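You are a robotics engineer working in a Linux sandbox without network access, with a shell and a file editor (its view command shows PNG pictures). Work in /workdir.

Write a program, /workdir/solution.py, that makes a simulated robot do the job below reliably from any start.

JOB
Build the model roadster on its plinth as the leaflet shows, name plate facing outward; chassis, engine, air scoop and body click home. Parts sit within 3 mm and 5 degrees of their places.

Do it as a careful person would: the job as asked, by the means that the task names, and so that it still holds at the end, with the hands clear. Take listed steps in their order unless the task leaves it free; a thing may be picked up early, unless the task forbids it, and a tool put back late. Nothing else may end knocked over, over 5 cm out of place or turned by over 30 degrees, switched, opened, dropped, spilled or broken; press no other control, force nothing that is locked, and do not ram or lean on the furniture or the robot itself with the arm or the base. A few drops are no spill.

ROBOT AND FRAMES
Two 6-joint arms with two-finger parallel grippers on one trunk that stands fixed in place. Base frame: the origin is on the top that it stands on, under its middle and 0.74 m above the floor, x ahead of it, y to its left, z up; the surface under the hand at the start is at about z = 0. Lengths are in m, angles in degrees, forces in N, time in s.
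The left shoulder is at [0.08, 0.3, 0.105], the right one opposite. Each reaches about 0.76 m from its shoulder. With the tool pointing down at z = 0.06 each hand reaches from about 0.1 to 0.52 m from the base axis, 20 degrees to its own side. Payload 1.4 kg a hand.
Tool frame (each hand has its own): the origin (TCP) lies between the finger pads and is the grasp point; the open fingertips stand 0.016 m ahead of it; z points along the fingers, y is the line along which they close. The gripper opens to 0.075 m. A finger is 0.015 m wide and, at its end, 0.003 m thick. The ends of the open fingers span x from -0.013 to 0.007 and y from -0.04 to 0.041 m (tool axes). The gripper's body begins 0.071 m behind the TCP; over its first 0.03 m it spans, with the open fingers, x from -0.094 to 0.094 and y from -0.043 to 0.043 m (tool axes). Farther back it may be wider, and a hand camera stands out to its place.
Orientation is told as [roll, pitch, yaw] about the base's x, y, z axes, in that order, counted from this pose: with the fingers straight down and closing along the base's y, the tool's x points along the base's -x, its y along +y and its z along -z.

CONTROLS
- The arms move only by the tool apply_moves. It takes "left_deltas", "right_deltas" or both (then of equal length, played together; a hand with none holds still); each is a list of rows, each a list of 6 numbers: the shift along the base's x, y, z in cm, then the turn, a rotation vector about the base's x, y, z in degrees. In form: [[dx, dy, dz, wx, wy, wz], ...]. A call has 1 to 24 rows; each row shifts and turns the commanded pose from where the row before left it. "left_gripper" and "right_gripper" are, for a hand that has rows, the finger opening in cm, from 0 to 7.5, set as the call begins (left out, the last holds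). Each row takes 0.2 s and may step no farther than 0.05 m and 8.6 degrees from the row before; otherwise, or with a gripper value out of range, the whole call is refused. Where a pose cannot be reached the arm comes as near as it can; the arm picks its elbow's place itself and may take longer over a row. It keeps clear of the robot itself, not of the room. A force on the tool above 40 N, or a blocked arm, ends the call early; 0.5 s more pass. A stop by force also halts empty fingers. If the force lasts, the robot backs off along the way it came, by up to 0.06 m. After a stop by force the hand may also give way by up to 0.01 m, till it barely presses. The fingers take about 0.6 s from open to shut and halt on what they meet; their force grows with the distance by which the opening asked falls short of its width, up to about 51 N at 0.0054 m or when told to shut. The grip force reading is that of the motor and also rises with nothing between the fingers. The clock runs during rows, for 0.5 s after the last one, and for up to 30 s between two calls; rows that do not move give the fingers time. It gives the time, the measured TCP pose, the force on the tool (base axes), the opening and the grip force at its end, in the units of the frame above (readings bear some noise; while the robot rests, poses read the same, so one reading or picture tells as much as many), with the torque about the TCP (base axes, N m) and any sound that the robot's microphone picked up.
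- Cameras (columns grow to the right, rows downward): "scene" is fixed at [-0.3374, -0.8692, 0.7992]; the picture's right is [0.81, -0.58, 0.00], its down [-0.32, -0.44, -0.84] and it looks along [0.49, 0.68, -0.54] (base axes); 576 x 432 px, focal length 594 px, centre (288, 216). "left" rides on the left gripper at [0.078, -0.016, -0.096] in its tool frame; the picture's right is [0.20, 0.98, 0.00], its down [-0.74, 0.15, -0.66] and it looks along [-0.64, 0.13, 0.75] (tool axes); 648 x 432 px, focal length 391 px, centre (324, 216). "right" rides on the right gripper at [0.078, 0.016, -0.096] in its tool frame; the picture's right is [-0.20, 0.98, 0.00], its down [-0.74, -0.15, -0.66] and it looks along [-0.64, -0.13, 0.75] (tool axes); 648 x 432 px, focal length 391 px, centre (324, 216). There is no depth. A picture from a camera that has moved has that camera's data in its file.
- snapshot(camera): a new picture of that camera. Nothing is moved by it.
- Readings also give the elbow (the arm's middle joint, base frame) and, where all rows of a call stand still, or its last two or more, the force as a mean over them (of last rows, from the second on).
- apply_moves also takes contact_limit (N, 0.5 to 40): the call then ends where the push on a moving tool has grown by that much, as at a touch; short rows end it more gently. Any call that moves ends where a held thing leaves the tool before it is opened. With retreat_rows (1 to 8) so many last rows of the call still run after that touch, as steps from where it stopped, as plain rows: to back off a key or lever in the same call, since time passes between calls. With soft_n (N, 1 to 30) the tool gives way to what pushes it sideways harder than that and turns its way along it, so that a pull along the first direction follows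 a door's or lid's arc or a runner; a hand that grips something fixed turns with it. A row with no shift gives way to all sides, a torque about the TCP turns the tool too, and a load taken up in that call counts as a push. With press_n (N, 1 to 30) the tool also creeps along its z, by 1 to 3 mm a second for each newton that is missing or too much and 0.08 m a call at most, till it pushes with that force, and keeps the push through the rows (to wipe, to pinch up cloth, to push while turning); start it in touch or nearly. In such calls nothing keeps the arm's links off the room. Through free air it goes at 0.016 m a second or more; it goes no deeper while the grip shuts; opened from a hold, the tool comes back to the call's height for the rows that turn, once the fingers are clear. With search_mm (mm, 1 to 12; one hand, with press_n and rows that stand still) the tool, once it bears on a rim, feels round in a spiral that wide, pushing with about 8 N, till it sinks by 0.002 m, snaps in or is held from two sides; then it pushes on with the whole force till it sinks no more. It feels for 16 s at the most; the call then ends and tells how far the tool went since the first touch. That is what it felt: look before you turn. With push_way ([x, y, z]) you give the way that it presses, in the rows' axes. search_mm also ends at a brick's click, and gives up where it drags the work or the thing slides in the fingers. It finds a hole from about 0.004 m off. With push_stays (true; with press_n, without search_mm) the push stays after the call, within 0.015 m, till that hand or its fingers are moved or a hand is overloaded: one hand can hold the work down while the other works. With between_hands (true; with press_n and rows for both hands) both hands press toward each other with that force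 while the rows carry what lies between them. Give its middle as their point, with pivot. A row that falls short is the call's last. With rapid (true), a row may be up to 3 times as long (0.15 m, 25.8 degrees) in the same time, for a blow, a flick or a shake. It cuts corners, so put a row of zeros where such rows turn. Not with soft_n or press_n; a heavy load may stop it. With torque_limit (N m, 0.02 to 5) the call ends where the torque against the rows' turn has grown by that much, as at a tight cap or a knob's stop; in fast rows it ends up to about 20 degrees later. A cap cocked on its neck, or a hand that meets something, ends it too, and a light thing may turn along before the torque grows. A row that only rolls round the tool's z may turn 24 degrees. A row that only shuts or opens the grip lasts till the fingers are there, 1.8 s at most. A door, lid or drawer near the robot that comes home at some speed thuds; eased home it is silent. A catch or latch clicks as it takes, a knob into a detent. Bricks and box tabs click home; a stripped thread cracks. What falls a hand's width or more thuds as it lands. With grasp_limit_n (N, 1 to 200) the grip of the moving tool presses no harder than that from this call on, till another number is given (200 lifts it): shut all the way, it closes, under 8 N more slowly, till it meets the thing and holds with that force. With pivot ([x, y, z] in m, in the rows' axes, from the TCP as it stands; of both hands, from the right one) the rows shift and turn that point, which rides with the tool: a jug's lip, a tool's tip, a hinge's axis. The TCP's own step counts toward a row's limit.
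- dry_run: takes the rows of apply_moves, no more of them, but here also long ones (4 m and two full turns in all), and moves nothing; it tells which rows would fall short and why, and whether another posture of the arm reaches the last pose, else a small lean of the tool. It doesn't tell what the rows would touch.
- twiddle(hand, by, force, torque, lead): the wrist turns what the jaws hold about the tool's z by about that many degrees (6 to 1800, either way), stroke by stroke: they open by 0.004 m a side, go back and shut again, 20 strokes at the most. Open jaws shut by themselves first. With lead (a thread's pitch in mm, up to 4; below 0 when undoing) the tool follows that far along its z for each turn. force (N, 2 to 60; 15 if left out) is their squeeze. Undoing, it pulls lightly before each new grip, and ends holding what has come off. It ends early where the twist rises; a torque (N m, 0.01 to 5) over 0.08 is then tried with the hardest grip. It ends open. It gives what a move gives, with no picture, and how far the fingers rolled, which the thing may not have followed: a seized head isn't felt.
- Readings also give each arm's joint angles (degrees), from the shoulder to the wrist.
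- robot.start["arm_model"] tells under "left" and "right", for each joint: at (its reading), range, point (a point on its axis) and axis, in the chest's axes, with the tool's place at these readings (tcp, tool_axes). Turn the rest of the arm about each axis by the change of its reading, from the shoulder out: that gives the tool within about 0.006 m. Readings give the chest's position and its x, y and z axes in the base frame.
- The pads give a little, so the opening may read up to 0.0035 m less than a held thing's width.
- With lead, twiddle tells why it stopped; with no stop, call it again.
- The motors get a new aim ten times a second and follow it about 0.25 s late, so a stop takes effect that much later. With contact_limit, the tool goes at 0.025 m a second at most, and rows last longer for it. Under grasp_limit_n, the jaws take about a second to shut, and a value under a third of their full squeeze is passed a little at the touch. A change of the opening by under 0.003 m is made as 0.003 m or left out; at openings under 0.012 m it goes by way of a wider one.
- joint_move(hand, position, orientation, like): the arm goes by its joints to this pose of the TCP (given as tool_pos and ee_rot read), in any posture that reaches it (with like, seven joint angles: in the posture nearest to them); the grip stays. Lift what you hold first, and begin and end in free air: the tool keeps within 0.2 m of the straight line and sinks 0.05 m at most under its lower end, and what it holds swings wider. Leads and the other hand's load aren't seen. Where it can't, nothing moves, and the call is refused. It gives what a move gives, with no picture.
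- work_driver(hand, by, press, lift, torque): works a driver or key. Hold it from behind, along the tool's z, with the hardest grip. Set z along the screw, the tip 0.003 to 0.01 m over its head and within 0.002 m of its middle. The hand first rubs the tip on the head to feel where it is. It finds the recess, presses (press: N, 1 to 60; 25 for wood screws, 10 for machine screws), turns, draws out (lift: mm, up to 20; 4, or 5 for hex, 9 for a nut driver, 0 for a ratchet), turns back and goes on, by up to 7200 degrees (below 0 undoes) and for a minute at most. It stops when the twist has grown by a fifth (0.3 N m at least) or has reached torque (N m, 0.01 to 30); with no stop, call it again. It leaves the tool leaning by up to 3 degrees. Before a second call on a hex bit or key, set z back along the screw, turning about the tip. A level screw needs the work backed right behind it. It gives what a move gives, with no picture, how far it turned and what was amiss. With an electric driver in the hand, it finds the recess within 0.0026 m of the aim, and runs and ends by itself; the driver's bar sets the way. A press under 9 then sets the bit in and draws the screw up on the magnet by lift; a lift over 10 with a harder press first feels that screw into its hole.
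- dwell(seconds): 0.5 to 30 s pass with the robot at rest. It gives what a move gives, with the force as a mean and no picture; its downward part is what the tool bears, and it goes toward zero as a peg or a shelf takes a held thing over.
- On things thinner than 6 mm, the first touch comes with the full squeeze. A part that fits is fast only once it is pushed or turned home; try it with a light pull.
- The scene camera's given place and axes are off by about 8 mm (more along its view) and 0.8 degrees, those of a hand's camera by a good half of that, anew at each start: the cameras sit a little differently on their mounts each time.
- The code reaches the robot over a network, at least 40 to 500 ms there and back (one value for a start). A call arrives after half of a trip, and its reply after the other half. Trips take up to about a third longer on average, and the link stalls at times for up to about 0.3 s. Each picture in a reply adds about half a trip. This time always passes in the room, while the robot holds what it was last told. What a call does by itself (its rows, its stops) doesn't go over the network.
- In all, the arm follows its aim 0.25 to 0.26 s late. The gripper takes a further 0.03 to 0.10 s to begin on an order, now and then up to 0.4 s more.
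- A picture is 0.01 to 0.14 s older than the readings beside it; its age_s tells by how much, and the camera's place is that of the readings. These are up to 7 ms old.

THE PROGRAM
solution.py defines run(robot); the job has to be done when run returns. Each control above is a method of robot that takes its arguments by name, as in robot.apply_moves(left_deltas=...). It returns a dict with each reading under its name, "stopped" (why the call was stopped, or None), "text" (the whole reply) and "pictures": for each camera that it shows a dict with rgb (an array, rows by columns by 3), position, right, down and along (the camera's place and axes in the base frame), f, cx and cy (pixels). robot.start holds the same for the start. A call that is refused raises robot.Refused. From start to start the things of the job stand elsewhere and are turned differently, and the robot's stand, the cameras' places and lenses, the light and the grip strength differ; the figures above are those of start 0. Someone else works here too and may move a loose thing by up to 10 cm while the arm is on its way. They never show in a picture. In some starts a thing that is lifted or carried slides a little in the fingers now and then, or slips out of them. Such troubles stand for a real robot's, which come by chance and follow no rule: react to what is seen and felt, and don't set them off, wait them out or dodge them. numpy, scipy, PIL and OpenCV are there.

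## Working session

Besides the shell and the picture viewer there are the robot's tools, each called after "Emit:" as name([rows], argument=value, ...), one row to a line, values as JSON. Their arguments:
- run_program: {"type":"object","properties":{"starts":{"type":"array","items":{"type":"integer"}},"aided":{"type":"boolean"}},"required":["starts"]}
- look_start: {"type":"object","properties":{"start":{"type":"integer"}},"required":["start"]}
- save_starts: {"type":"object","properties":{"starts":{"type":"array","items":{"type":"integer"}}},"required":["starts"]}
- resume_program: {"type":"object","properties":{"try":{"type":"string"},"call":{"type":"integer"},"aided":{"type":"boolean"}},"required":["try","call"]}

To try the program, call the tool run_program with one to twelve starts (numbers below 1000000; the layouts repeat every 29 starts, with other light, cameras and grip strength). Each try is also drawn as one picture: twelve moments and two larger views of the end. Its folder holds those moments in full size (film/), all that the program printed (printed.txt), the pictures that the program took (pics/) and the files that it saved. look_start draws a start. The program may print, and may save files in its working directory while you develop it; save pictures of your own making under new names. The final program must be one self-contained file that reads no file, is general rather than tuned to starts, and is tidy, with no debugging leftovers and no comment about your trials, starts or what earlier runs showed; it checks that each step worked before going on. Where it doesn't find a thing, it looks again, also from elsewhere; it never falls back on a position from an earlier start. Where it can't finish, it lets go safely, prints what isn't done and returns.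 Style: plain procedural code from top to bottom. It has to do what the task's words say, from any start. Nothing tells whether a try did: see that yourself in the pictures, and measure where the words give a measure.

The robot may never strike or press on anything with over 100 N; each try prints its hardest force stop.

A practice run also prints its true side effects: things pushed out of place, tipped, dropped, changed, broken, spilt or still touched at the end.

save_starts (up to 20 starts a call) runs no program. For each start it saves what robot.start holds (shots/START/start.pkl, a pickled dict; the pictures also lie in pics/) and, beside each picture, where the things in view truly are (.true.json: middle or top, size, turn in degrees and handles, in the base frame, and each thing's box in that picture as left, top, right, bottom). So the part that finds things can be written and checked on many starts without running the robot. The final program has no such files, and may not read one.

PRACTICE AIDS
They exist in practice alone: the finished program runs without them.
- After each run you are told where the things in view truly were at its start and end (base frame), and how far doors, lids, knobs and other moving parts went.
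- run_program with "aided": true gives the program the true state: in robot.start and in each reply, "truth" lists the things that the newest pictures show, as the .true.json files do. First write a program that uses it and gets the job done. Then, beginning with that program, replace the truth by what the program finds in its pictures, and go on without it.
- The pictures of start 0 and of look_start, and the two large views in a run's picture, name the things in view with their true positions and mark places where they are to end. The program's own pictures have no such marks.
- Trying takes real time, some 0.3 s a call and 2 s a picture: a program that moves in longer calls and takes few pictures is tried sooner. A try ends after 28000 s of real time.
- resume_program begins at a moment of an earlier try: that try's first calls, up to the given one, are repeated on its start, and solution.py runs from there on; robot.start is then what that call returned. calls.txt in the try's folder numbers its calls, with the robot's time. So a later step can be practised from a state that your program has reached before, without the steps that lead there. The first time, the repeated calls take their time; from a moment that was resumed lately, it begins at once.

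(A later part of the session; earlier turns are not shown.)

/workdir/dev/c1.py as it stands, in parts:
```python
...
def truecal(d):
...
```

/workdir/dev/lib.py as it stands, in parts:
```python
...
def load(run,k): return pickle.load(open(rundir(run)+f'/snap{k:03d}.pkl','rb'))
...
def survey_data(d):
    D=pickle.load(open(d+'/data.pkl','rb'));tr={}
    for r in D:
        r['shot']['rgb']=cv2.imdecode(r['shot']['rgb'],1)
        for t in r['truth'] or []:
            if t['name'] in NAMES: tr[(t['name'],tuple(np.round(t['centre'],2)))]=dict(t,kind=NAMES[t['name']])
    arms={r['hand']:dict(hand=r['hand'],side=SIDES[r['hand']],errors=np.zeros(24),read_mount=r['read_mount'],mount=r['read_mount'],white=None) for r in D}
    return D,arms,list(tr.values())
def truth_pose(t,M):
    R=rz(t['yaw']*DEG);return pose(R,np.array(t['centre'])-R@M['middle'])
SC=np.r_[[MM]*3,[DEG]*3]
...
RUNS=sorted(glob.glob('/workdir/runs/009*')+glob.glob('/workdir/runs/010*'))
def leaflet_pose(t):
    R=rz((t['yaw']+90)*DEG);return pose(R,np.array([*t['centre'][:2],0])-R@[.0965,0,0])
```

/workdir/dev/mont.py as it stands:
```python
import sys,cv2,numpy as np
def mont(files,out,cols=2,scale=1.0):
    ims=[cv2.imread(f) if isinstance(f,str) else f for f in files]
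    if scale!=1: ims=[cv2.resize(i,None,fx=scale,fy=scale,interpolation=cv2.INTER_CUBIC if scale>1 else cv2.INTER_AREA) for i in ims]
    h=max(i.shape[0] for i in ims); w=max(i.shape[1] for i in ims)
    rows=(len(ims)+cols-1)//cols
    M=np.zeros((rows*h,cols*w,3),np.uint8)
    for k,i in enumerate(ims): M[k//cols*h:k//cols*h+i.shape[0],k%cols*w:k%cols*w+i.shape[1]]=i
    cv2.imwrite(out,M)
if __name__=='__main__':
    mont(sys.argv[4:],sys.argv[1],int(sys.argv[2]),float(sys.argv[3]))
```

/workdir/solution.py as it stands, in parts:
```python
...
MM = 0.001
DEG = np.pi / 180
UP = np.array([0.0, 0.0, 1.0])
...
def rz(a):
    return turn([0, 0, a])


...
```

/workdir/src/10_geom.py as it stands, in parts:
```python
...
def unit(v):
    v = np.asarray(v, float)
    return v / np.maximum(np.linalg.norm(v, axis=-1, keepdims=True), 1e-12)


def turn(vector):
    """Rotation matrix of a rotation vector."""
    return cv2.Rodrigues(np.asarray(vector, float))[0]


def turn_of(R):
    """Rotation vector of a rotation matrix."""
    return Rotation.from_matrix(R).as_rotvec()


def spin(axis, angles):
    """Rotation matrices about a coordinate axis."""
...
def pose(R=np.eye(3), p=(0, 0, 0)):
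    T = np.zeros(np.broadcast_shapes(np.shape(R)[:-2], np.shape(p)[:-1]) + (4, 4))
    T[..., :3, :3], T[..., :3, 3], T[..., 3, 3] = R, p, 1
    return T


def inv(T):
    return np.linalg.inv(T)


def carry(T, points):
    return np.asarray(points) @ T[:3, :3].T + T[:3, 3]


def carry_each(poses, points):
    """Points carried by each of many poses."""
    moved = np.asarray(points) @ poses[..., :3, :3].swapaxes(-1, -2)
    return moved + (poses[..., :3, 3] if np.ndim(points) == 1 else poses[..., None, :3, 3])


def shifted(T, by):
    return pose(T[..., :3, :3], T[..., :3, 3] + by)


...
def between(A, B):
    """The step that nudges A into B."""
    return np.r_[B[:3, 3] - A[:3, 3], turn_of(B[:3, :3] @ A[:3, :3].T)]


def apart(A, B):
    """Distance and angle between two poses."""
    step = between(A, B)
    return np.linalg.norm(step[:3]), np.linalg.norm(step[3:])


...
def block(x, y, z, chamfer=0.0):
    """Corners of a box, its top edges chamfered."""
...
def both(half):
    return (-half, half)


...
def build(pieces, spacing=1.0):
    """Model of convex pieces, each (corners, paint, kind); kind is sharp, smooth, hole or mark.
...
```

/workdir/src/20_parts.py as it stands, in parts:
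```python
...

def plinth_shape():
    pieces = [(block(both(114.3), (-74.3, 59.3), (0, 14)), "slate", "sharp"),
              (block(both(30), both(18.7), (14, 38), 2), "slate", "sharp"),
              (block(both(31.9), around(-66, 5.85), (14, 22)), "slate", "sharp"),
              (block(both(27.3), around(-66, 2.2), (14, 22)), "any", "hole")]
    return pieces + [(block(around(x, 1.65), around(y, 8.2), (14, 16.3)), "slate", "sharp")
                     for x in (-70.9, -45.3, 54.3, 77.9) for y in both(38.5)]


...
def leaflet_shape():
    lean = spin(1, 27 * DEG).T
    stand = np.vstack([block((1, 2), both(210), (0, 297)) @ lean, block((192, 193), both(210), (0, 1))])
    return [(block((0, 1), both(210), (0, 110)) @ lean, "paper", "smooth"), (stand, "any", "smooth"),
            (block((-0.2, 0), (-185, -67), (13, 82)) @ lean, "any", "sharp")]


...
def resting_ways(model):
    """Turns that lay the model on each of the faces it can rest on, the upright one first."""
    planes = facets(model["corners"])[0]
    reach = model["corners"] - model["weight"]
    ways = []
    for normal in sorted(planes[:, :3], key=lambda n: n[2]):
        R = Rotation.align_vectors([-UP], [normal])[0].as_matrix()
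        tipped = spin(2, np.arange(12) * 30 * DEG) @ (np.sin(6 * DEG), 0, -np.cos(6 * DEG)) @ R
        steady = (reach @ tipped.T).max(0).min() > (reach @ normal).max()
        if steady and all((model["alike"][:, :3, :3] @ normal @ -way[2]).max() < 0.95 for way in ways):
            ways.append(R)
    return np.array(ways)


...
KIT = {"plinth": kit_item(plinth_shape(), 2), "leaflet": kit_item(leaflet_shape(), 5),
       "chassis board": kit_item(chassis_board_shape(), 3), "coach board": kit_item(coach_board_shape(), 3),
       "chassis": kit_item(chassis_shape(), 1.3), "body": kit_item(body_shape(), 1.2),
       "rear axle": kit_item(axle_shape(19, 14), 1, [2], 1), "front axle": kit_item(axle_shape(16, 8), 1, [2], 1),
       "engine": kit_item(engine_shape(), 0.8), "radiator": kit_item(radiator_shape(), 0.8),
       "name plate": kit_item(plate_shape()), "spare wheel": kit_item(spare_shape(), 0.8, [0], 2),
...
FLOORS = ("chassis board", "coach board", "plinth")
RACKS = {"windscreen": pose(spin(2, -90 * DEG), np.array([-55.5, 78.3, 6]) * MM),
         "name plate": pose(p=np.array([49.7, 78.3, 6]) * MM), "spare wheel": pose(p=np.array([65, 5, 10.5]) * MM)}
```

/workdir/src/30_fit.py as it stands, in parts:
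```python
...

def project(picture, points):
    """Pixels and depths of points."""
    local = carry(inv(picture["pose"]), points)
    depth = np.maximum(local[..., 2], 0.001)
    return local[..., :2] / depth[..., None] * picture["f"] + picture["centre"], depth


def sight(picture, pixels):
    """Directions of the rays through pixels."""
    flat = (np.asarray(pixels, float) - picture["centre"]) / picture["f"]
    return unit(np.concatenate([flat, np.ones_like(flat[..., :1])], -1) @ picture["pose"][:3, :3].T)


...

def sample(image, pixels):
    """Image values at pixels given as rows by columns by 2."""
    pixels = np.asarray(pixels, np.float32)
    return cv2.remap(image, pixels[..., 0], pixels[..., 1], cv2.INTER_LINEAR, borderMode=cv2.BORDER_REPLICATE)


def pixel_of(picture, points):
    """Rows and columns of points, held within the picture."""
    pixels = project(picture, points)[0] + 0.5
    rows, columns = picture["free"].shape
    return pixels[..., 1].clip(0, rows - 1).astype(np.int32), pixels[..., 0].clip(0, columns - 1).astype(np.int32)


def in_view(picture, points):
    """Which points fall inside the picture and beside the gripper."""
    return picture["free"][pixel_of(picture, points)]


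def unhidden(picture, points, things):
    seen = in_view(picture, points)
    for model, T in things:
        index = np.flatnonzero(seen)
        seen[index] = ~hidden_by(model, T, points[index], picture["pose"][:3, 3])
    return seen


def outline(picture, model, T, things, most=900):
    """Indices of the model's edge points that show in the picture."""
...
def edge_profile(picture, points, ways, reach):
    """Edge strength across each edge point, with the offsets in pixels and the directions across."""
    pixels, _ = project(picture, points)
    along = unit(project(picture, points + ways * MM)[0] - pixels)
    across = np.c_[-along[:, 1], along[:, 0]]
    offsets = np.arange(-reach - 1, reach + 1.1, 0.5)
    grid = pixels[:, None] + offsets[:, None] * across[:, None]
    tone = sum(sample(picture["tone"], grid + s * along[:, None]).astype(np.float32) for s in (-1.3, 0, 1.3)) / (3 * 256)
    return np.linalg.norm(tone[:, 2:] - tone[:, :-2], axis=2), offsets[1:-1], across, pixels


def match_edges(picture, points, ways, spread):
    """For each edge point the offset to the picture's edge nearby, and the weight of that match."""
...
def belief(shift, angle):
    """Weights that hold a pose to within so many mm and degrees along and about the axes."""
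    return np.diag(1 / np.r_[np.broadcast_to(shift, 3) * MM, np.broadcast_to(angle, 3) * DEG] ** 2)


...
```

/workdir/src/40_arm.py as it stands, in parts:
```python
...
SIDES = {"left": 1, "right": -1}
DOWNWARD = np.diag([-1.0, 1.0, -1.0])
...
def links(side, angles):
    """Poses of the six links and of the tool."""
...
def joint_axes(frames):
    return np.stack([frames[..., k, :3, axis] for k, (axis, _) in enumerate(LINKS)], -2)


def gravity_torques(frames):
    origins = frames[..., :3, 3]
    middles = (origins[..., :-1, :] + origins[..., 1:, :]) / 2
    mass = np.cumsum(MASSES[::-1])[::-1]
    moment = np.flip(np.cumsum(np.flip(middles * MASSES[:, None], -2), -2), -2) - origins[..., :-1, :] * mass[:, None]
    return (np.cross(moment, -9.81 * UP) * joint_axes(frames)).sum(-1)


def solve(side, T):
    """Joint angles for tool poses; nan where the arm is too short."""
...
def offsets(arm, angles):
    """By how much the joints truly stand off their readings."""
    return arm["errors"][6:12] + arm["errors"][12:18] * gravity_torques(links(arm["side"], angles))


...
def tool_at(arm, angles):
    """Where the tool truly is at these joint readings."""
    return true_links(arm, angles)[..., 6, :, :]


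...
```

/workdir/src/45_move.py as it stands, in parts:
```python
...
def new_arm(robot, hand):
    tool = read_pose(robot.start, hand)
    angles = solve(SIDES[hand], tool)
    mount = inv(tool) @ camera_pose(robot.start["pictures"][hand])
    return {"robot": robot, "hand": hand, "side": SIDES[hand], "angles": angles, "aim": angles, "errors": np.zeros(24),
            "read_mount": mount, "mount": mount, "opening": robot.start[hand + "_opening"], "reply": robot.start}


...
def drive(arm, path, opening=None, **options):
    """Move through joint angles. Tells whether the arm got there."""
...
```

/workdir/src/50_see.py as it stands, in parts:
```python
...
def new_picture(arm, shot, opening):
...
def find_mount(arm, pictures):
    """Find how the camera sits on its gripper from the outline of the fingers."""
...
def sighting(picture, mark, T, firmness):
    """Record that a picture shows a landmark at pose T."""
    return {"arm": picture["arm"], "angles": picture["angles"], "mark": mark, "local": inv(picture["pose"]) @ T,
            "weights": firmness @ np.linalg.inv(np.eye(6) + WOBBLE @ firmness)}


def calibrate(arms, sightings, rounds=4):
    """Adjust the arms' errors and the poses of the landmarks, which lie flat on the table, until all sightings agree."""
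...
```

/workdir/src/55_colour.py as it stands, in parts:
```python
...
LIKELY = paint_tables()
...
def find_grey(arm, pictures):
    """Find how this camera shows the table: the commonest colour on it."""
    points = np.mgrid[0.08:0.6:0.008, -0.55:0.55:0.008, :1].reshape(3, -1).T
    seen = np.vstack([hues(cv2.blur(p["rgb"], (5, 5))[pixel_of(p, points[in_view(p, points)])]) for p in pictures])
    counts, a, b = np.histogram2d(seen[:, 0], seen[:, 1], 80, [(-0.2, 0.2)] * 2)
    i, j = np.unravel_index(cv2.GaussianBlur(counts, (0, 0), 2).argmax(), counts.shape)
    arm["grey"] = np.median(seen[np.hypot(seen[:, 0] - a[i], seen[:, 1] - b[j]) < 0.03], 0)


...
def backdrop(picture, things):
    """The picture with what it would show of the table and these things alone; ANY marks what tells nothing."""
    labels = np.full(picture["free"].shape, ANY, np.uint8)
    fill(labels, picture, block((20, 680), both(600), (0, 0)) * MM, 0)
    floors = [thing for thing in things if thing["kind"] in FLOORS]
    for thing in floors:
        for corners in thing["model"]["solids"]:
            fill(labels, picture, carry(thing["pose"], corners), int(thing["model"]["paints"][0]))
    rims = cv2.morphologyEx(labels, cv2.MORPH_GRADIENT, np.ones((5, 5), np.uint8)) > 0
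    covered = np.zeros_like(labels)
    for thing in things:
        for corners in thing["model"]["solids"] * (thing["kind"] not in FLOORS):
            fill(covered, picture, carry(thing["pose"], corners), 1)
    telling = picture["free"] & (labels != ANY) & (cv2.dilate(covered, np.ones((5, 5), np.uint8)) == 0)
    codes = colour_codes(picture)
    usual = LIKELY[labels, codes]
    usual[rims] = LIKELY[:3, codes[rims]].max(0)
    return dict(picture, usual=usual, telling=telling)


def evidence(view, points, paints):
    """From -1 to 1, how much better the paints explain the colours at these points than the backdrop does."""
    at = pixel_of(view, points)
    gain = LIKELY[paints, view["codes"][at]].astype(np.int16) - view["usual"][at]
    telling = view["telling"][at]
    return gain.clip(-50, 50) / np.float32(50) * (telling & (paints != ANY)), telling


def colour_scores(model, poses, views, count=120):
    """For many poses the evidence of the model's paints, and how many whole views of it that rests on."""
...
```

```bash
cd /workdir && python - <<'E'
s=open('src/20_parts.py').read()
s=s.replace('''    ways = []
    for normal in sorted(planes[:, :3], key=lambda n: n[2]):''','''    ways = [np.eye(3)]
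    for normal in planes[:, :3]:''').replace("(np.sin(6 * DEG), 0, -np.cos(6 * DEG))","(np.sin(11 * DEG), 0, -np.cos(11 * DEG))")
open('src/20_parts.py','w').write(s)
E
cat > src/60_find.py <<'E'


# ---------------------------------------------------------------- finding things

CHANCE = np.random.default_rng(1)
FIELD = np.mgrid[0.06:0.62:0.004, -0.54:0.54:0.004].transpose(1, 2, 0)


def new_thing(kind, T):
    return {"kind": kind, "model": KIT[kind], "pose": T, "built": False}


def bodies(things, but=()):
    return [(thing["model"], thing["pose"]) for thing in things if not any(thing is other for other in but)]


def relief(things):
    """Height map, a mm to the cell, of what a loose part may lie on."""
    heights = np.zeros((700, 1200), np.float32)
    solids = [carry(thing["pose"], corners) for thing in things if thing["built"] or thing["kind"] in FLOORS
              for corners in thing["model"]["solids"][: 1 if "board" in thing["kind"] else None]]
    for corners in sorted(solids, key=lambda c: c[:, 2].max()):
        cv2.fillConvexPoly(heights, cv2.convexHull(np.rint(corners[:, 1::-1] / MM + (600, 0)).astype(np.int32)), corners[:, 2].max())
    return heights


def height_at(heights, points):
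    cells = (points[..., :2] / MM + (0.5, 600.5)).astype(int)
    return heights[cells[..., 0].clip(0, 699), cells[..., 1].clip(0, 1199)]


def lowered(model, poses, heights):
    """The poses let down until they touch, and how far their weight is above the highest ground beneath."""
    feet = carry_each(poses, model["feet"])
    ground = height_at(heights, feet)
    poses = shifted(poses, (ground - feet[..., 2]).max(-1)[..., None] * UP)
    return poses, carry_each(poses, model["weight"])[..., 2] - ground.max(-1)


def likely_places(model, views, heights, count):
    """Places on the table where the views agree on the model's main paint."""
    paint = np.bincount(model["paint"][model["paint"] != ANY]).argmax()
    size = np.ptp(model["corners"], axis=0)
    points = np.dstack([FIELD, height_at(heights, FIELD) + min(size[2] / 2, 0.012)])
    gains, telling = zip(*[evidence(view, points, paint) for view in views])
    heat = (np.sum(np.maximum(gains, -0.2), 0) / (np.sum(telling, 0) + 1)).clip(0).astype(np.float32)
    blur = np.median(size) / 0.012
    heat = cv2.GaussianBlur(heat, (0, 0), blur) - 0.7 * cv2.GaussianBlur(heat, (0, 0), 2 * model["radius"] / 0.006)
    peaks = np.argwhere((heat == cv2.dilate(heat, np.ones((9, 9)))) & (heat > max(0.3 * heat.max(), 0.005)))
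    return [points[i, j] for i, j in sorted(peaks, key=lambda at: -heat[at[0], at[1]])[:count]]


def best_views(views, model, point, count):
    """The views that show most of what lies at this point, and largest."""
    cloud = point + np.vstack([np.zeros(3), np.eye(3), -np.eye(3)]) * model["radius"] * (0.7, 0.7, 0.2)
    worth = [view["telling"][pixel_of(view, cloud)].mean() ** 2 / np.linalg.norm(view["pose"][:3, 3] - point) for view in views]
    return [views[k] for k in np.argsort(worth)[::-1][:count] if worth[k] > 0.3]


def climb(model, poses, views, heights, steps, keep, tilt=1.0, count=120):
    """Shift and turn resting poses at random towards better colour scores. Returns those kept, best first."""
    sitting = lowered(model, poses, np.zeros((700, 1200), np.float32))[1]
    for step in steps:
        moves = CHANCE.normal(size=(len(poses), 9, 6)) * step * np.r_[1, 1, 0, np.array([0.6 * tilt, 0.6 * tilt, 0.8]) / model["radius"]]
        moves[:, 0], moves[:, :6, 3:5] = 0, 0
        R = Rotation.from_rotvec(moves[..., 3:].reshape(-1, 3)).as_matrix().reshape(-1, 9, 3, 3) @ poses[:, None, :3, :3]
        tried, raised = lowered(model, pose(R, carry_each(poses, model["middle"])[:, None] + moves[..., :3] - R @ model["middle"]), heights)
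        total, shown = colour_scores(model, tried.reshape(-1, 4, 4), views, count)
        scores = (total - 0.15 * shown * ((raised - sitting[:, None]) / MM).clip(0).ravel()).reshape(-1, 9)
        order = np.argsort(-scores.max(1))[: max(keep, int(0.7 * len(poses)))]
        poses, sitting = tried[order, scores.argmax(1)[order]], sitting[order]
    return poses


def like(model, T, near):
    """The pose that looks the same as T and is turned least from near."""
    options = T @ model["alike"]
    T = options[np.einsum("kij,ij->k", options[:, :3, :3], near[:3, :3]).argmax()]
    if model["round"] is not None:
        about = turn_of(T[:3, :3].T @ near[:3, :3])[model["round"]]
        T = T @ pose(spin(model["round"], about))
    return T


def gap_between(model, A, B):
    """Distance between the middles and angle between two poses of a model, its likenesses aside."""
    return apart(like(model, A, B) @ pose(p=model["middle"]), B @ pose(p=model["middle"]))


def merit(model, T, views, others):
    """How well the model at this pose shows in the views, by colours and edges, and in how many whole views."""
    total = shown = 0.0
    things = [(model, T)] + others
    for view in views:
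        points, normals = carry(T, model["spot"][:500]), model["normal"][:500] @ T[:3, :3].T
        facing = (unit(view["pose"][:3, 3] - points) * normals).sum(1).clip(0) * 4 / len(points)
        index = np.flatnonzero(facing)
        index = index[unhidden(view, points[index], things)]
        gain, telling = evidence(view, points[index], model["paint"][index])
        total += gain @ facing[index]
        shown += telling @ facing[index]
        index = outline(view, model, T, things, 5000)
        if len(index) > 5:
            found = match_edges(view, carry(T, model["edge"][index]), model["way"][index] @ T[:3, :3].T, 1.2)[1]
            total += (found - 0.35) @ model["length"][index] / (3 * np.ptp(model["corners"], axis=0).sum()) * 2
    return total / (shown + 0.5), shown


def nearby(things, point, reach):
    return [(model, T) for model, T in things if np.linalg.norm(carry(T, model["middle"]) - point) < model["radius"] + reach]


def guesses(kind, point, views, things, heights, count):
    """Poses of a part that may lie at this point, as (merit, whole views, pose), best first."""
    model = KIT[kind]
    turns = (spin(2, np.arange(16) * 22.5 * DEG)[:, None] @ model["rests"]).reshape(-1, 3, 3)
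    turns = np.vstack([turns, np.tile(spin(2, np.arange(16) * 22.5 * DEG), (2, 1, 1))])
    anchors = (model["spot"][CHANCE.integers(len(model["spot"]), size=len(turns))] + model["middle"]) / 2
    poses = pose(turns, point - (turns @ anchors[..., None])[..., 0])
    poses = climb(model, poses, views, heights, np.geomspace(0.3 * model["radius"], 0.6 * MM, 9), 24)
    begins = [thing["pose"] @ RACKS[kind] for thing in things if thing["kind"] == "coach board" and kind in RACKS]
    begins = [T for T in begins if np.linalg.norm(T[:3, 3] - point) < 0.04]
    racked = len(begins)
    for T in poses:
        if len(begins) < count and all(d > 4 * MM or a > 20 * DEG for d, a in (gap_between(model, T, B) for B in begins)):
            begins.append(T)
    others = nearby(bodies([thing for thing in things if "board" not in thing["kind"]]), point, model["radius"] + 0.03)
    found = []
    for k, T in enumerate(begins):
        T = fit([(model, np.eye(4))], T, views, others, belief((2, 2, 0.7), (1, 1, 1) if k < racked else (2.5, 2.5, 8)), None, (3, 1.5, 1), 200)[0]
        worth, shown = merit(model, T, views, others)
        found.append((worth + 0.03 * (T[2, 2] > 0.9) + 0.1 * (k < racked), shown, T))
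    return sorted(found, key=lambda guess: -guess[0])


def spot_part(kind, pictures, things):
    """The best guess at where a part lies, from pictures of the whole table."""
    model, heights = KIT[kind], relief(things)
    views = [backdrop(picture, things) for picture in pictures]
    points = likely_places(model, views, heights, 3)
    points += [(thing["pose"] @ RACKS[kind])[:3, 3] for thing in things if thing["kind"] == "coach board" and kind in RACKS]
    found = [(0.0, 0.0, None)]
    for point in points:
        chosen = best_views(views, model, point, 4)
        found += guesses(kind, point, chosen, things, heights, 3) if chosen else []
    return max(found, key=lambda guess: guess[0])


def slab_of(kind):
    """The flat block that a board or the plinth chiefly is."""
    model = build([(KIT[kind]["solids"][0] / MM, list(PAINTS)[KIT[kind]["paints"][0]], "sharp")], 3)
    top = model["normal"][:, 2] > 0.5
    model.update({key: model[key][top] for key in ("spot", "normal", "paint")}, feet=model["corners"], weight=model["middle"])
    return model


def find_floors(arms, pictures):
    """Find the boards and the plinth, and from them the arms' errors."""
    flat = np.zeros((700, 1200), np.float32)
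    views = [backdrop(picture, []) for picture in pictures]
    floors, sightings = [], []
    for kind, side, turns in zip(FLOORS, (1, -1, 0), ([-90], [-90], range(0, 180, 15))):
        slab = slab_of(kind)
        points = [p for p in likely_places(slab, views, flat, 4) if p[1] * side >= 0]
        poses = np.array([pose(spin(2, a * DEG), p) for p in points for a in turns])
        T = climb(slab, poses, views, flat, np.geomspace(0.03, 0.003, 10), 3, 0, 300)[0]
        floors.append(dict(new_thing(kind, T), model=slab))
    for spreads in ((6, 3, 1.5), (6, 3, 1.5, 1), (2, 1, 1), (1.5, 1)):
        rough, sightings = not sightings, []
        for picture, view in zip(pictures, views):
            for floor in floors:
                model, T = floor["model"], floor["pose"]
                if in_view(picture, carry(T, model["spot"][:200])).mean() < 0.12:
                    continue
                if rough:
                    T = climb(model, np.array([T] * 3), [view], flat, np.geomspace(0.012, 0.001, 14), 2, 0, 800)[0]
                T, found, firmness = fit([(model, np.eye(4))], T, [picture], (), belief(8, 2), None, spreads, 400)
                if found > 0.45:
                    sightings.append(sighting(picture, floor, T, firmness))
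        calibrate(arms, sightings, 6)
        for picture in pictures:
            picture["pose"] = tool_at(picture["arm"], picture["angles"]) @ picture["arm"]["mount"]
        if spreads == (2, 1, 1):
            for floor, count in zip(floors, (2, 4, 2)):
                face_floor(floor, pictures, count)
    return floors, sightings


def face_floor(floor, pictures, count):
    """Tell from its fittings which of its likely ways round a board or the plinth lies."""
    model, middle = KIT[floor["kind"]], floor["model"]["middle"]

    def fittings_found(T):
        found = []
        for picture in pictures:
            index = outline(picture, model, T, [(model, T)])
            index = index[model["piece"][index] > 0]
            if len(index):
                found += list(match_edges(picture, carry(T, model["edge"][index]), model["way"][index] @ T[:3, :3].T, 1.5)[1])
        return np.mean(found or 0)

    turns = spin(2, np.arange(count) * 2 * np.pi / count)
    floor.update(model=model, pose=max(floor["pose"] @ pose(turns, middle - turns @ middle), key=fittings_found))


def find_leaflet(pictures, floors):
    model, flat = KIT["leaflet"], np.zeros((700, 1200), np.float32)
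    views = [backdrop(picture, floors) for picture in pictures]
    poses = pose(p=np.mgrid[0.3:0.62:0.02, -0.25:0.26:0.05, :1].reshape(3, -1).T)
    poses = poses[np.argsort(-colour_scores(model, poses, views, 300)[0])[:6]]
    T = climb(model, poses, views, flat, np.geomspace(0.015, 0.002, 10), 2, 0, 600)[0]
    return new_thing("leaflet", fit([(model, np.eye(4))], T, pictures, (), belief((6, 6, 0.2), (0.1, 0.1, 2)), None, (6, 3, 1.5), 300)[0])
E
cat > dev/d1.py <<'E'
from lib import *
import time
ORDER=['chassis','body','rear axle','front axle','engine','radiator','name plate','spare wheel','seat','seat','windscreen','air scoop']
def setup(d):
    D,arms,tr=survey_data(d);cal,marks=pickle.load(open(d+'/truecal.pkl','rb')) if os.path.exists(d+'/truecal.pkl') else (None,None)
    for h,a in arms.items(): a['errors']=USUAL_ERRORS.copy() if 'USUAL_ERRORS' in globals() else np.zeros(24)
    pics=[dict(new_picture(arms[r['hand']],r['shot'],r['opening']),cam=r['hand']) for r in D]
    t0=time.time()
    for h,arm in arms.items():
        own=[p for p in pics if p['arm'] is arm];find_mount(arm,own);find_grey(arm,own)
    t1=time.time()
    floors,S=find_floors(list(arms.values()),pics);t2=time.time()
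    things=floors+[find_leaflet(pics,floors)];t3=time.time()
    MID={'plinth':[0,-.0075,0],'chassis board':[0,0,0],'coach board':[0,0,0]};A=[];B=[];marks={f['kind']:f['pose'] for f in floors}
    for t in tr:
        if t['kind'] in MID: A.append(t['centre'][:2]);B.append(carry(marks[t['kind']],MID[t['kind']])[:2])
    A=np.array(A);B=np.array(B);a=A-A.mean(0);b=B-B.mean(0);yaw=np.arctan2((a[:,0]*b[:,1]-a[:,1]*b[:,0]).sum(),(a*b).sum())
    G=pose(rz(yaw));G[:2,3]=B.mean(0)-G[:2,:2]@A.mean(0)
    print(d[-11:],'t',np.diff([t0,t1,t2,t3]).round(1),len(S),np.sort([s['misfit'] for s in S]).round().astype(int)[-8:],[ (between(G@(leaflet_pose(t) if t['kind']=='leaflet' else truth_pose(t,KIT[t['kind']])),th['pose'])/SC)[[0,1,5]].round().tolist() for th in things for t in tr if t['kind']==th['kind']])
    return arms,tr,pics,things,G
def err(kind,T,tr,G):
    m=KIT[kind];best=None
    for t in tr:
        if t['kind']!=kind: continue
        c=carry_each(T,m['corners']);mid=carry(T,m['middle']);d=np.linalg.norm(mid-carry(G,t['centre']))/MM
        a=gap_between(m,T,G@truth_pose(t,m))[1]/DEG if t['tilt']<30 else -1
        if best is None or d<best[0]: best=(d,a,t['tilt'],np.arccos(np.clip(T[2,2],-1,1))/DEG)
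    return best or (-1,-1,-1,-1)
if __name__=='__main__':
  for d in [r for r in RUNS if len(sys.argv)<2 or r.split('start')[1] in sys.argv[1:]]:
    arms,tr,pics,things,G=setup(d);t0=time.time();line=''
    for kind in ORDER:
        w,sh,T=spot_part(kind,pics,things)
        if T is None: line+=f' {kind}:NONE';continue
        things.append(new_thing(kind,T));e=err(kind,T,tr,G)
        line+=f' | {kind[:7]} {w:.2f}/{sh:.1f} {e[0]:.0f}mm {e[1]:.0f}d'+(f' t{e[2]}:{e[3]:.0f}' if max(e[2:])>5 else '')
    print(round(time.time()-t0),line,flush=True)
E
cd dev; export OMP_NUM_THREADS=1; (python d1.py 1 0 2 4 > /tmp/a.txt 2>&1 &  python d1.py 12 17 19 > /tmp/b.txt 2>&1; wait); cat /tmp/a.txt /tmp/b.txt
```

```text
/009_start1 t [3.2 9.4 1.2] 28 [ 1  2  2  2  4  4  6 21] [[-0.0, 0.0, -0.0], [-0.0, -0.0, 0.0], [0.0, -0.0, -0.0], [67.0, -12.0, -7.0]]
28  | chassis 2.07/1.4 1mm 0d | body 1.06/1.7 1mm 0d | rear ax 1.48/1.7 1mm 0d | front a 1.36/1.5 1mm 0d | engine 2.09/3.9 1mm 0d | radiato 1.31/2.7 1mm 1d | name pl 1.48/2.7 1mm 1d | spare w 1.20/3.5 1mm 0d | seat 1.42/3.3 1mm 1d | seat 1.29/3.4 0mm -1d t90:90 | windscr 1.79/2.5 1mm 1d | air sco 1.02/3.8 1mm 1d
/010_start0 t [ 2.6 11.8  1.3] 31 [ 3  3  3  3  4 14 16 17] [[-0.0, 1.0, 0.0], [-0.0, -1.0, -0.0], [0.0, -0.0, -0.0], [2.0, -1.0, -0.0]]
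36  | chassis 2.11/2.4 1mm 1d | body 1.32/3.0 1mm 1d | rear ax 1.41/2.8 0mm 1d | front a 1.48/3.3 1mm 0d | engine 2.01/3.8 1mm 1d | radiato 1.12/3.4 1mm 1d | name pl 1.82/2.3 2mm 2d | spare w 1.56/4.4 0mm 0d | seat 1.52/3.6 1mm 1d | seat 1.42/3.3 0mm 1d | windscr 2.15/2.4 1mm 2d | air sco 0.88/3.9 1mm 1d
/010_start2 t [ 3.3 10.9  1.3] 30 [ 2  2  2  4  5  5  6 15] [[0.0, 0.0, 0.0], [-0.0, -0.0, 0.0], [-0.0, -0.0, -0.0], [3.0, -0.0, 0.0]]
27  | chassis 1.72/1.9 1mm 1d | body 1.40/2.6 1mm 1d | rear ax 1.15/2.8 1mm 1d | front a 1.21/3.5 1mm 0d | engine 1.65/3.7 1mm 0d | radiato 0.98/3.2 1mm 2d | name pl 1.82/2.3 1mm 1d | spare w 1.52/4.7 1mm 1d | seat 1.49/3.4 1mm 1d | seat 1.43/4.1 1mm -1d t90:90 | windscr 2.06/2.6 2mm 1d | air sco 0.74/3.8 1mm 2d
/010_start4 t [2.7 9.  1.3] 31 [ 3  4  4  7  7  7  8 11] [[0.0, 0.0, 0.0], [0.0, -1.0, -0.0], [-0.0, 0.0, 0.0], [3.0, -0.0, -0.0]]
35  | chassis 1.72/3.2 1mm 5d t6:5 | body 1.43/3.4 1mm 1d | rear ax 1.41/2.9 1mm 0d | front a 1.27/3.7 1mm 0d | engine 1.87/3.6 1mm 1d | radiato 1.02/4.5 0mm -1d t98:85 | name pl 1.52/3.4 1mm 0d | spare w 1.48/4.4 1mm 0d | seat 1.50/3.3 1mm 1d | seat 1.44/3.4 0mm -1d t90:90 | windscr 1.55/2.9 1mm 1d | air sco 0.57/3.9 1mm 180d
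010_start12 t [ 3.6 11.8  1.4] 33 [4 4 5 6 6 7 7 8] [[-0.0, -0.0, 0.0], [-0.0, -0.0, 0.0], [0.0, 0.0, 0.0], [2.0, 1.0, 0.0]]
32  | chassis 1.80/3.3 1mm 0d | body 1.13/2.3 1mm 1d | rear ax 1.02/3.3 1mm 1d | front a 1.18/2.8 1mm 0d t3:6 | engine 1.71/3.7 1mm 1d | radiato 0.90/3.3 1mm 1d | name pl 1.40/2.8 1mm 2d | spare w 1.21/4.0 1mm 0d | seat 1.34/3.4 0mm 1d | seat 1.29/3.6 1mm 1d | windscr 1.77/1.9 1mm 2d | air sco 0.35/3.9 1mm -1d t90:1
010_start17 t [ 3.9 11.9  1.9] 29 [ 3  3  4  4  4  6  9 27] [[0.0, -0.0, 0.0], [0.0, -0.0, -0.0], [-0.0, 0.0, -0.0], [2.0, 0.0, -0.0]]
27  | chassis 1.66/2.3 0mm 0d | body 1.31/3.6 1mm 4d | rear ax 1.21/2.7 0mm 0d | front a 1.17/2.2 0mm 1d | engine 1.66/3.7 1mm 1d | radiato 0.95/3.1 1mm 1d | name pl 1.50/3.0 1mm 1d | spare w 1.38/4.7 1mm 1d | seat 1.50/3.6 0mm 0d | seat 0.73/1.7 3mm -1d t90:2 | windscr 1.44/3.6 1mm 1d | air sco 0.34/4.2 1mm -1d t90:91
010_start19 t [ 3.2 11.1  1.2] 31 [ 3  3  3  3  4  4  6 13] [[0.0, 0.0, -0.0], [0.0, -0.0, 0.0], [-0.0, 0.0, 0.0], [2.0, -1.0, -0.0]]
38  | chassis 1.83/2.7 0mm 4d | body 1.34/2.1 1mm 1d | rear ax 1.54/2.9 0mm 0d t2:12 | front a 1.38/3.2 0mm 0d | engine 2.02/3.5 1mm 1d | radiato 1.07/3.3 1mm 2d | name pl 1.59/2.3 2mm 179d t0:176 | spare w 1.47/4.7 1mm 0d | seat 1.48/3.3 1mm 1d | seat 1.42/3.3 1mm 1d | windscr 2.28/2.3 1mm 2d | air sco 0.33/3.7 1mm 179d t0:179
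```

```bash
cd /workdir && python - <<'E'
s=open('src/60_find.py').read()
i=s.index('def find_leaflet')
s=s[:i]+'''def find_leaflet(pictures, floors):
    """Stand the leaflet where it covers the most pixels of paper and the fewest of table."""
    eyes, rays, gains = [], [], []
    for view in (backdrop(picture, floors) for picture in pictures):
        pixels = np.argwhere(view["telling"][::6, ::6])[:, ::-1] * 6
        rays.append(sight(view, pixels))
        eyes.append(np.broadcast_to(view["pose"][:3, 3], rays[-1].shape))
        gains.append(evidence(view, eyes[-1] + rays[-1], list(PAINTS).index("paper"))[0])
    eyes, rays, gains = map(np.concatenate, (eyes, rays, gains))
    options = []
    for yaw in np.radians([-12, -6, 0, 6, 12]):
        axes = spin(2, yaw) @ spin(1, LEAN)
        eye, ray = eyes @ axes, rays @ axes
        for x in np.arange(0.3, 0.62, 0.006):
            foot = np.array([x, 0, 0]) @ spin(1, LEAN)
            hits = eye - foot + ray * (foot[0] - eye[:, [0]]) / np.maximum(ray[:, [0]], 1e-3)
            sums, ends = np.histogram(hits[:, 1], 200, (-0.5, 0.5), weights=gains * (hits[:, 2] > 0))
            covered = np.convolve(sums, np.ones(84), "valid")
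            options.append((covered.max(), x, ends[covered.argmax() + 42], yaw))
    _, x, y, yaw = max(options)
    T = pose(spin(2, yaw)) @ pose(p=(x, y, 0))
    return new_thing("leaflet", fit([(KIT["leaflet"], np.eye(4))], T, pictures, (), belief((6, 6, 0.2), (0.1, 0.1, 3)), None, (6, 3, 1.5), 300)[0])
'''
open('src/60_find.py','w').write(s)
s=open('src/20_parts.py').read()
s=s.replace('''    lean = spin(1, 27 * DEG).T
    stand = np.vstack([block((1, 2), both(210), (0, 297)) @ lean, block((192, 193), both(210), (0, 1))])
    return [(block((0, 1), both(210), (0, 110)) @ lean, "paper", "smooth"), (stand, "any", "smooth"),
            (block((-0.2, 0), (-185, -67), (13, 82)) @ lean, "any", "sharp")]
''','''    sheet = block((0, 1), both(210), (0, 297)) @ spin(1, LEAN).T
    return [(np.vstack([sheet, block((192, 193), both(210), (0, 1))]), "paper", "sharp")]
''').replace('''def plinth_shape''','''LEAN = 27 * DEG


def plinth_shape''')
open('src/20_parts.py','w').write(s)
E
cd dev; export OMP_NUM_THREADS=1; python -m cProfile -s tottime d1.py 1 | head -40 | cut -c1-200
```

```text
/009_start1 t [ 4.8 14.3  6.1] 28 [ 1  2  2  2  4  4  6 21] [[-0.0, 0.0, -0.0], [-0.0, -0.0, 0.0], [0.0, -0.0, -0.0], [1.0, 0.0, -0.0]]
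27  | chassis 1.49/1.5 3mm 3d | body 1.06/1.7 1mm 0d | rear ax 1.49/1.7 1mm 0d | front a 1.36/1.5 1mm 0d | engine 2.10/3.9 1mm 0d | radiato 1.32/2.7 1mm 1d | name pl 1.48/2.7 1mm 1d | spare w 1.20/3.5
         5656856 function calls (5642209 primitive calls) in 55.781 seconds

   Ordered by: internal time

   ncalls  tottime  percall  cumtime  percall filename:lineno(function)
     2228    4.306    0.002   11.975    0.005 55_colour.py:83(evidence)
        1    3.704    3.704    6.136    6.136 60_find.py:206(find_leaflet)
    14802    3.665    0.000    3.665    0.000 {remap}
    69233    3.625    0.000    3.642    0.000 10_geom.py:67(carry)
    30125    3.321    0.000    7.734    0.000 30_fit.py:5(project)
   135622    2.170    0.000    2.170    0.000 {method 'reduce' of 'numpy.ufunc' objects}
      252    1.557    0.006    3.810    0.015 55_colour.py:63(backdrop)
     4934    1.407    0.000   10.507    0.002 30_fit.py:73(match_edges)
      623    1.361    0.002   11.452    0.018 55_colour.py:91(colour_scores)
    18507    1.272    0.000    1.426    0.000 _methods.py:98(_clip)
     4934    1.248    0.000    8.833    0.002 30_fit.py:62(edge_profile)
    44590    1.183    0.000    2.164    0.000 _linalg.py:557(inv)
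     4026    1.124    0.000    2.813    0.001 10_geom.py:206(hidden_by)
    19736    1.101    0.000    5.257    0.000 30_fit.py:69(<genexpr>)
   139484    1.055    0.000    1.055    0.000 {method 'astype' of 'numpy.ndarray' objects}
      270    1.013    0.004    1.704    0.006 _histograms_impl.py:685(histogram)
    25725    0.997    0.000    1.239    0.000 _index_tricks_impl.py:344(__getitem__)
      693    0.964    0.001    1.473    0.002 60_find.py:27(height_at)
     3583    0.929    0.000    2.100    0.001 10_geom.py:41(turn_of)
     3675    0.803    0.000    0.833    0.000 10_geom.py:71(carry_each)
     1872    0.749    0.000    4.666    0.002 30_fit.py:50(outline)
      239    0.718    0.003   19.022    0.080 30_fit.py:100(fit)
    59807    0.600    0.000    1.617    0.000 _linalg.py:2623(norm)
    13498    0.520    0.000    1.630    0.000 numeric.py:1556(cross)
       22    0.484    0.022    1.517    0.069 10_geom.py:155(build)
    84935    0.426    0.000    0.602    0.000 numeric.py:1420(normalize_axis_tuple)
      252    0.404    0.002    0.744    0.003 55_colour.py:42(colour_codes)
     6968    0.390    0.000    7.841    0.001 30_fit.py:30(pixel_of)
     5197    0.388    0.000    0.388    0.000 {Rodrigues}
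       55    0.372    0.007   14.722    0.268 60_find.py:60(climb)
     3601    0.372    0.000    0.687    0.000 numeric.py:2373(isclose)
     4611    0.359    0.000    1.343    0.000 30_fit.py:87(pixel_gain)
    46002    0.359    0.000    1.094    0.000 10_geom.py:31(unit)
```

```bash
cd /workdir && python - <<'E'
s=open('src/30_fit.py').read()
s=s.replace('''    local = carry(inv(picture["pose"]), points)
    depth = np.maximum(local[..., 2], 0.001)
    return local[..., :2] / depth[..., None] * picture["f"] + picture["centre"], depth
''','''    u, v, depth = lens(picture, points)
    return np.stack([u, v], -1), depth
''').replace('''def project(''','''def lens(picture, points):
    """Columns, rows and depths of points."""
    points = np.asarray(points)
    R, eye = picture["pose"][:3, :3], picture["pose"][:3, 3]
    x, y, z = R.T.astype(points.dtype) @ points.reshape(-1, 3).T - (eye @ R).astype(points.dtype)[:, None]
    scale = float(picture["f"]) / np.maximum(z, 0.001)
    u, v = x * scale + float(picture["centre"][0]), y * scale + float(picture["centre"][1])
    return [a.reshape(points.shape[:-1]) for a in (u, v, z)]


def project(''')
s=s.replace('''    """Rows and columns of points, held within the picture."""
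    pixels = project(picture, points)[0] + 0.5
    rows, columns = picture["free"].shape
    return pixels[..., 1].clip(0, rows - 1).astype(np.int32), pixels[..., 0].clip(0, columns - 1).astype(np.int32)
''','''    """Flat indices of the pixels of points, held within the picture."""
    u, v, _ = lens(picture, points)
    rows, columns = picture["free"].shape
    return (v + 0.5).clip(0, rows - 1).astype(np.int32) * columns + (u + 0.5).clip(0, columns - 1).astype(np.int32)
''').replace('picture["free"][pixel_of(picture, points)]','picture["free"].take(pixel_of(picture, points))')
s=s.replace('''    offsets = np.arange(-reach - 1, reach + 1.1, 0.5)
    grid = pixels[:, None] + offsets[:, None] * across[:, None]
    tone = sum(sample(picture["tone"], grid + s * along[:, None]).astype(np.float32) for s in (-1.3, 0, 1.3)) / (3 * 256)
    return np.linalg.norm(tone[:, 2:] - tone[:, :-2], axis=2), offsets[1:-1], across, pixels
''','''    offsets = np.arange(-reach - 1, reach + 1.1, 0.5, dtype=np.float32)
    grid = [np.float32(pixels[:, [k]]) + offsets * np.float32(across[:, [k]]) for k in (0, 1)]
    tone = sum(cv2.remap(picture["tone"], grid[0] + np.float32(s * along[:, [0]]), grid[1] + np.float32(s * along[:, [1]]),
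                         cv2.INTER_LINEAR, borderMode=cv2.BORDER_REPLICATE).astype(np.float32) for s in (-0.8, 0.8))
    change = (tone[:, 2:] - tone[:, :-2]) / 512
    return np.sqrt(np.square(change) @ np.ones(3, np.float32)), offsets[1:-1], across, pixels
''')
i=s.index('def sample');j=s.index('def pixel_of')
samp=s[i:j];s=s[:i]+s[j:]
s=s.replace('''    local = carry(inv(picture["pose"]), points)
    gain''','''    local = (points - picture["pose"][:3, 3]) @ R
    gain''')
open('src/30_fit.py','w').write(s)
open('dev/lib.py','a').write(samp)
s=open('src/55_colour.py').read()
s=s.replace('''cv2.blur(p["rgb"], (5, 5))[pixel_of(p, points[in_view(p, points)])]''','''cv2.blur(p["rgb"], (5, 5)).reshape(-1, 3)[pixel_of(p, points[in_view(p, points)])]''')
s=s.replace('''    gain = LIKELY[paints, view["codes"][at]].astype(np.int16) - view["usual"][at]
    telling = view["telling"][at]
''','''    gain = LIKELY.take(view["codes"].take(at) + np.int32(paints * LIKELY.shape[1])).astype(np.int16) - view["usual"].take(at)
    telling = view["telling"].take(at)
''').replace("usual = LIKELY[labels, codes]","usual = LIKELY.take(codes + labels * np.int32(LIKELY.shape[1]))")
open('src/55_colour.py','w').write(s)
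s=open('src/60_find.py').read()
s=s.replace('view["telling"][pixel_of(view, cloud)]','view["telling"].take(pixel_of(view, cloud))').replace("[::6, ::6])[:, ::-1] * 6","[::14, ::14])[:, ::-1] * 14")
s=s.replace("points = np.dstack([FIELD, height_at(heights, FIELD) + min(size[2] / 2, 0.012)])","points = np.float32(np.dstack([FIELD, height_at(heights, FIELD) + min(size[2] / 2, 0.012)]))")
s=s.replace("return [points[i, j] for","return [np.float64(points[i, j]) for")
open('src/60_find.py','w').write(s)
s=open('src/10_geom.py').read()
s=s.replace('''    return Rotation.from_matrix(R).as_rotvec()''','''    return cv2.Rodrigues(np.ascontiguousarray(R))[0].ravel()''')
open('src/10_geom.py','w').write(s)
E
cd dev; export OMP_NUM_THREADS=1; python - <<'E'
from lib import *
for a in (1e-7,1e-6,1e-5,1e-4,3.1415,np.pi): print(a,turn_of(turn(np.array([.6,0,.8])*a))/a)
E
python d1.py 1 19| cut -c1-400
```

```text
1e-07 [0. 0. 0.]
1e-06 [0. 0. 0.]
1e-05 [0. 0. 0.]
0.0001 [0.6 0.  0.8]
3.1415 [0.6 0.  0.8]
3.141592653589793 [ 0.6 -0.   0.8]
/009_start1 t [3.7 9.1 1.5] 28 [ 1  2  2  2  4  4  6 21] [[-0.0, 0.0, -0.0], [-0.0, -0.0, 0.0], [0.0, -0.0, -0.0], [1.0, 0.0, -0.0]]
17  | chassis 1.10/1.5 5mm 1d | body 1.06/1.7 1mm 0d | rear ax 1.48/1.7 1mm 1d | front a 1.30/0.8 1mm 1d | engine 2.11/3.9 1mm 1d | radiato 1.31/2.7 1mm 1d | name pl 1.47/2.7 1mm 1d | spare w 1.20/3.5 1mm 0d | seat 1.41/3.3 1mm 1d | seat 1.30/3.4 0mm -1d t90:90 | windscr 1.79/2.5 1mm 1d | air sco 1.02/3.8 1mm 0d
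010_start19 t [ 3.  10.2  1.3] 31 [ 3  3  3  3  4  5  6 14] [[0.0, 0.0, -0.0], [0.0, -0.0, 0.0], [-0.0, 0.0, 0.0], [3.0, -1.0, 0.0]]
27  | chassis 1.85/2.7 0mm 4d | body 1.34/2.1 1mm 1d | rear ax 1.52/2.9 0mm 0d | front a 1.39/3.1 0mm 0d | engine 2.01/3.5 1mm 1d | radiato 1.07/3.3 1mm 2d | name pl 1.54/2.7 2mm 179d | spare w 1.47/4.7 1mm 0d | seat 1.48/3.3 1mm 1d | seat 1.43/3.3 1mm 1d | windscr 2.30/2.3 1mm 2d | air sco 0.25/3.6 3mm 171d t0:90
```

```bash
cd /workdir/dev; export OMP_NUM_THREADS=1; cat > j1.py <<'E'
from lib import *
A=[];B=[];L=[];S=[];Gv=[];who=[]
for d in RUNS:
    D=pickle.load(open(d+'/data.pkl','rb'));prev={}
    for r in D:
        h=r['hand']
        if r['tag']=='survey' and h in prev and prev[h][1]=='survey':
            fr=links(SIDES[h],r['angles']);ax=joint_axes(fr);J=np.c_[np.cross(ax,fr[6,:3,3]-fr[:6,:3,3]),ax].T
            e=r['aim']-r['angles']
            if abs(e).max()<2*DEG:
                A.append(np.linalg.inv(J.T)[:3]*e);B.append(r['force']);L.append(e/DEG);S.append(np.sign(r['aim']-prev[h][0]));Gv.append(gravity_torques(fr));who.append(d[-2:]+h[0])
        prev[h]=(r['aim'],r['tag'])
A=np.vstack(A);B=np.concatenate(B);k=np.linalg.lstsq(A,B,rcond=None)[0];print(k,np.std(B),np.std(B-A@k))
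L,S,Gv,who=map(np.array,(L,S,Gv,who))
for j in range(6):
    ok=S[:,j]!=0;X=np.c_[S[ok,j],np.ones(ok.sum()),Gv[ok,j],S[ok,j]*abs(Gv[ok,j])];X=X[:,:2] if j in(0,5) else X
    c=np.linalg.lstsq(X,L[ok,j],rcond=None)[0];print(j,c,np.std(L[ok,j]-X@c).round(3),Gv[:,j].min().round(1),Gv[:,j].max().round(1),[round((L[m,j]*S[m,j]).mean(),2) for w in sorted(set(who)) for m in [ok&(who==w)]])
E
python j1.py | sed 's/np.float64//g'
```

```text
[ -8.572 -23.527  -3.866  -9.03  -17.51    5.655] 1.110402059845338 0.9847425879189065
0 [0.138 0.024] 0.194 0.0 0.0 [(0.21), (0.21), (0.26), (0.32), (-0.03), (0.0), (0.17), (0.19), (0.21), (0.12), (0.19), (0.02), (-0.03), (0.1)]
1 [ 0.045  0.146 -0.031  0.054] 0.252 2.8 9.0 [(0.38), (0.36), (0.21), (0.18), (0.34), (0.32), (0.45), (0.24), (0.23), (0.11), (0.28), (0.19), (0.32), (0.53)]
2 [-4.402  2.387 -0.444  0.858] 0.318 5.0 5.8 [(0.33), (0.11), (-0.08), (0.23), (0.34), (0.23), (0.26), (0.25), (0.36), (0.11), (0.1), (0.21), (0.31), (0.46)]
3 [ 0.143 -0.011  0.42   0.794] 0.272 -0.2 0.5 [(0.22), (0.23), (0.23), (0.45), (0.31), (0.31), (0.27), (0.26), (0.36), (0.3), (0.34), (0.26), (0.29), (0.44)]
4 [ 0.231 -0.024  0.45   0.372] 0.121 -0.6 0.6 [(0.24), (0.27), (0.31), (0.27), (0.2), (0.29), (0.23), (0.31), (0.28), (0.33), (0.32), (0.31), (0.32), (0.16)]
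5 [ 0.185 -0.042] 0.273 -0.0 0.0 [(0.26), (0.17), (0.25), (0.3), (0.04), (0.24), (0.31), (0.18), (0.14), (0.01), (0.25), (0.09), (0.19), (0.16)]
```

```bash
cd /workdir; cat > dev/x_fric.py <<'E'

import pickle
def run(robot):
    arm=new_arm(robot,'left');out=[]
    def rec(tag):
        r=arm['reply'];out.append(dict(tag=tag,aim=arm['aim'].copy(),q=arm['angles'].copy(),F=r['left_wrist_force'],M=r['left_moment'],t=r['clock'],text=r['text'],j=r['left_joint angles']))
    q0=solve(1,pose(spin(2,.4)@spin(1,-.25)@DOWNWARD,(.3,.2,.1)))
    drive(arm,[q0,q0],0.0);rec('a')
    for s in [.2]*8+[-.2]*14+[.2]*8+[1,1,-1,-1,-1,1,3,-3,.5,-.5,.8,-.8]:
        drive(arm,[arm['aim']+s*DEG*np.array([1,1,-1,1,1,1])]);rec('step')
    for k in range(3): drive(arm,[arm['aim']]*5);rec('wait')
    T=pose(DOWNWARD,(.29,.29,.05));drive(arm,[solve(1,T)]*2);rec('a')
    for z in list(range(36,8,-2))+list(range(12,34,4)):
        T[2,3]=z*MM;ok=drive(arm,[solve(1,T)]);rec('down')
    for n in (8,20):
        r=robot.apply_moves(left_deltas=[[0]*6]*10,press_n=n,push_way=[0,0,-1]);print(r['text']);print([k for k in r])
        r=robot.apply_moves(left_deltas=[[0]*6]*3);print(r['left_tool_pos'],r['left_wrist_force'],r['clock'])
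    r=robot.apply_moves(left_deltas=[[0]*6]*2,press_n=15,push_way=[0,0,-1],search_mm=3);print([l for l in r['text'].split('\n') if not l.startswith(('right','chest'))])
    r=robot.apply_moves(left_deltas=[[0,0,1,0,0,0]]*3);print(r['left_tool_pos'],r['left_wrist_force'],r['clock'])
    pickle.dump(out,open('data.pkl','wb'))
E
cat src/10_geom.py src/20_parts.py src/40_arm.py src/45_move.py dev/x_fric.py > solution.py
```

```text
(no output)
```

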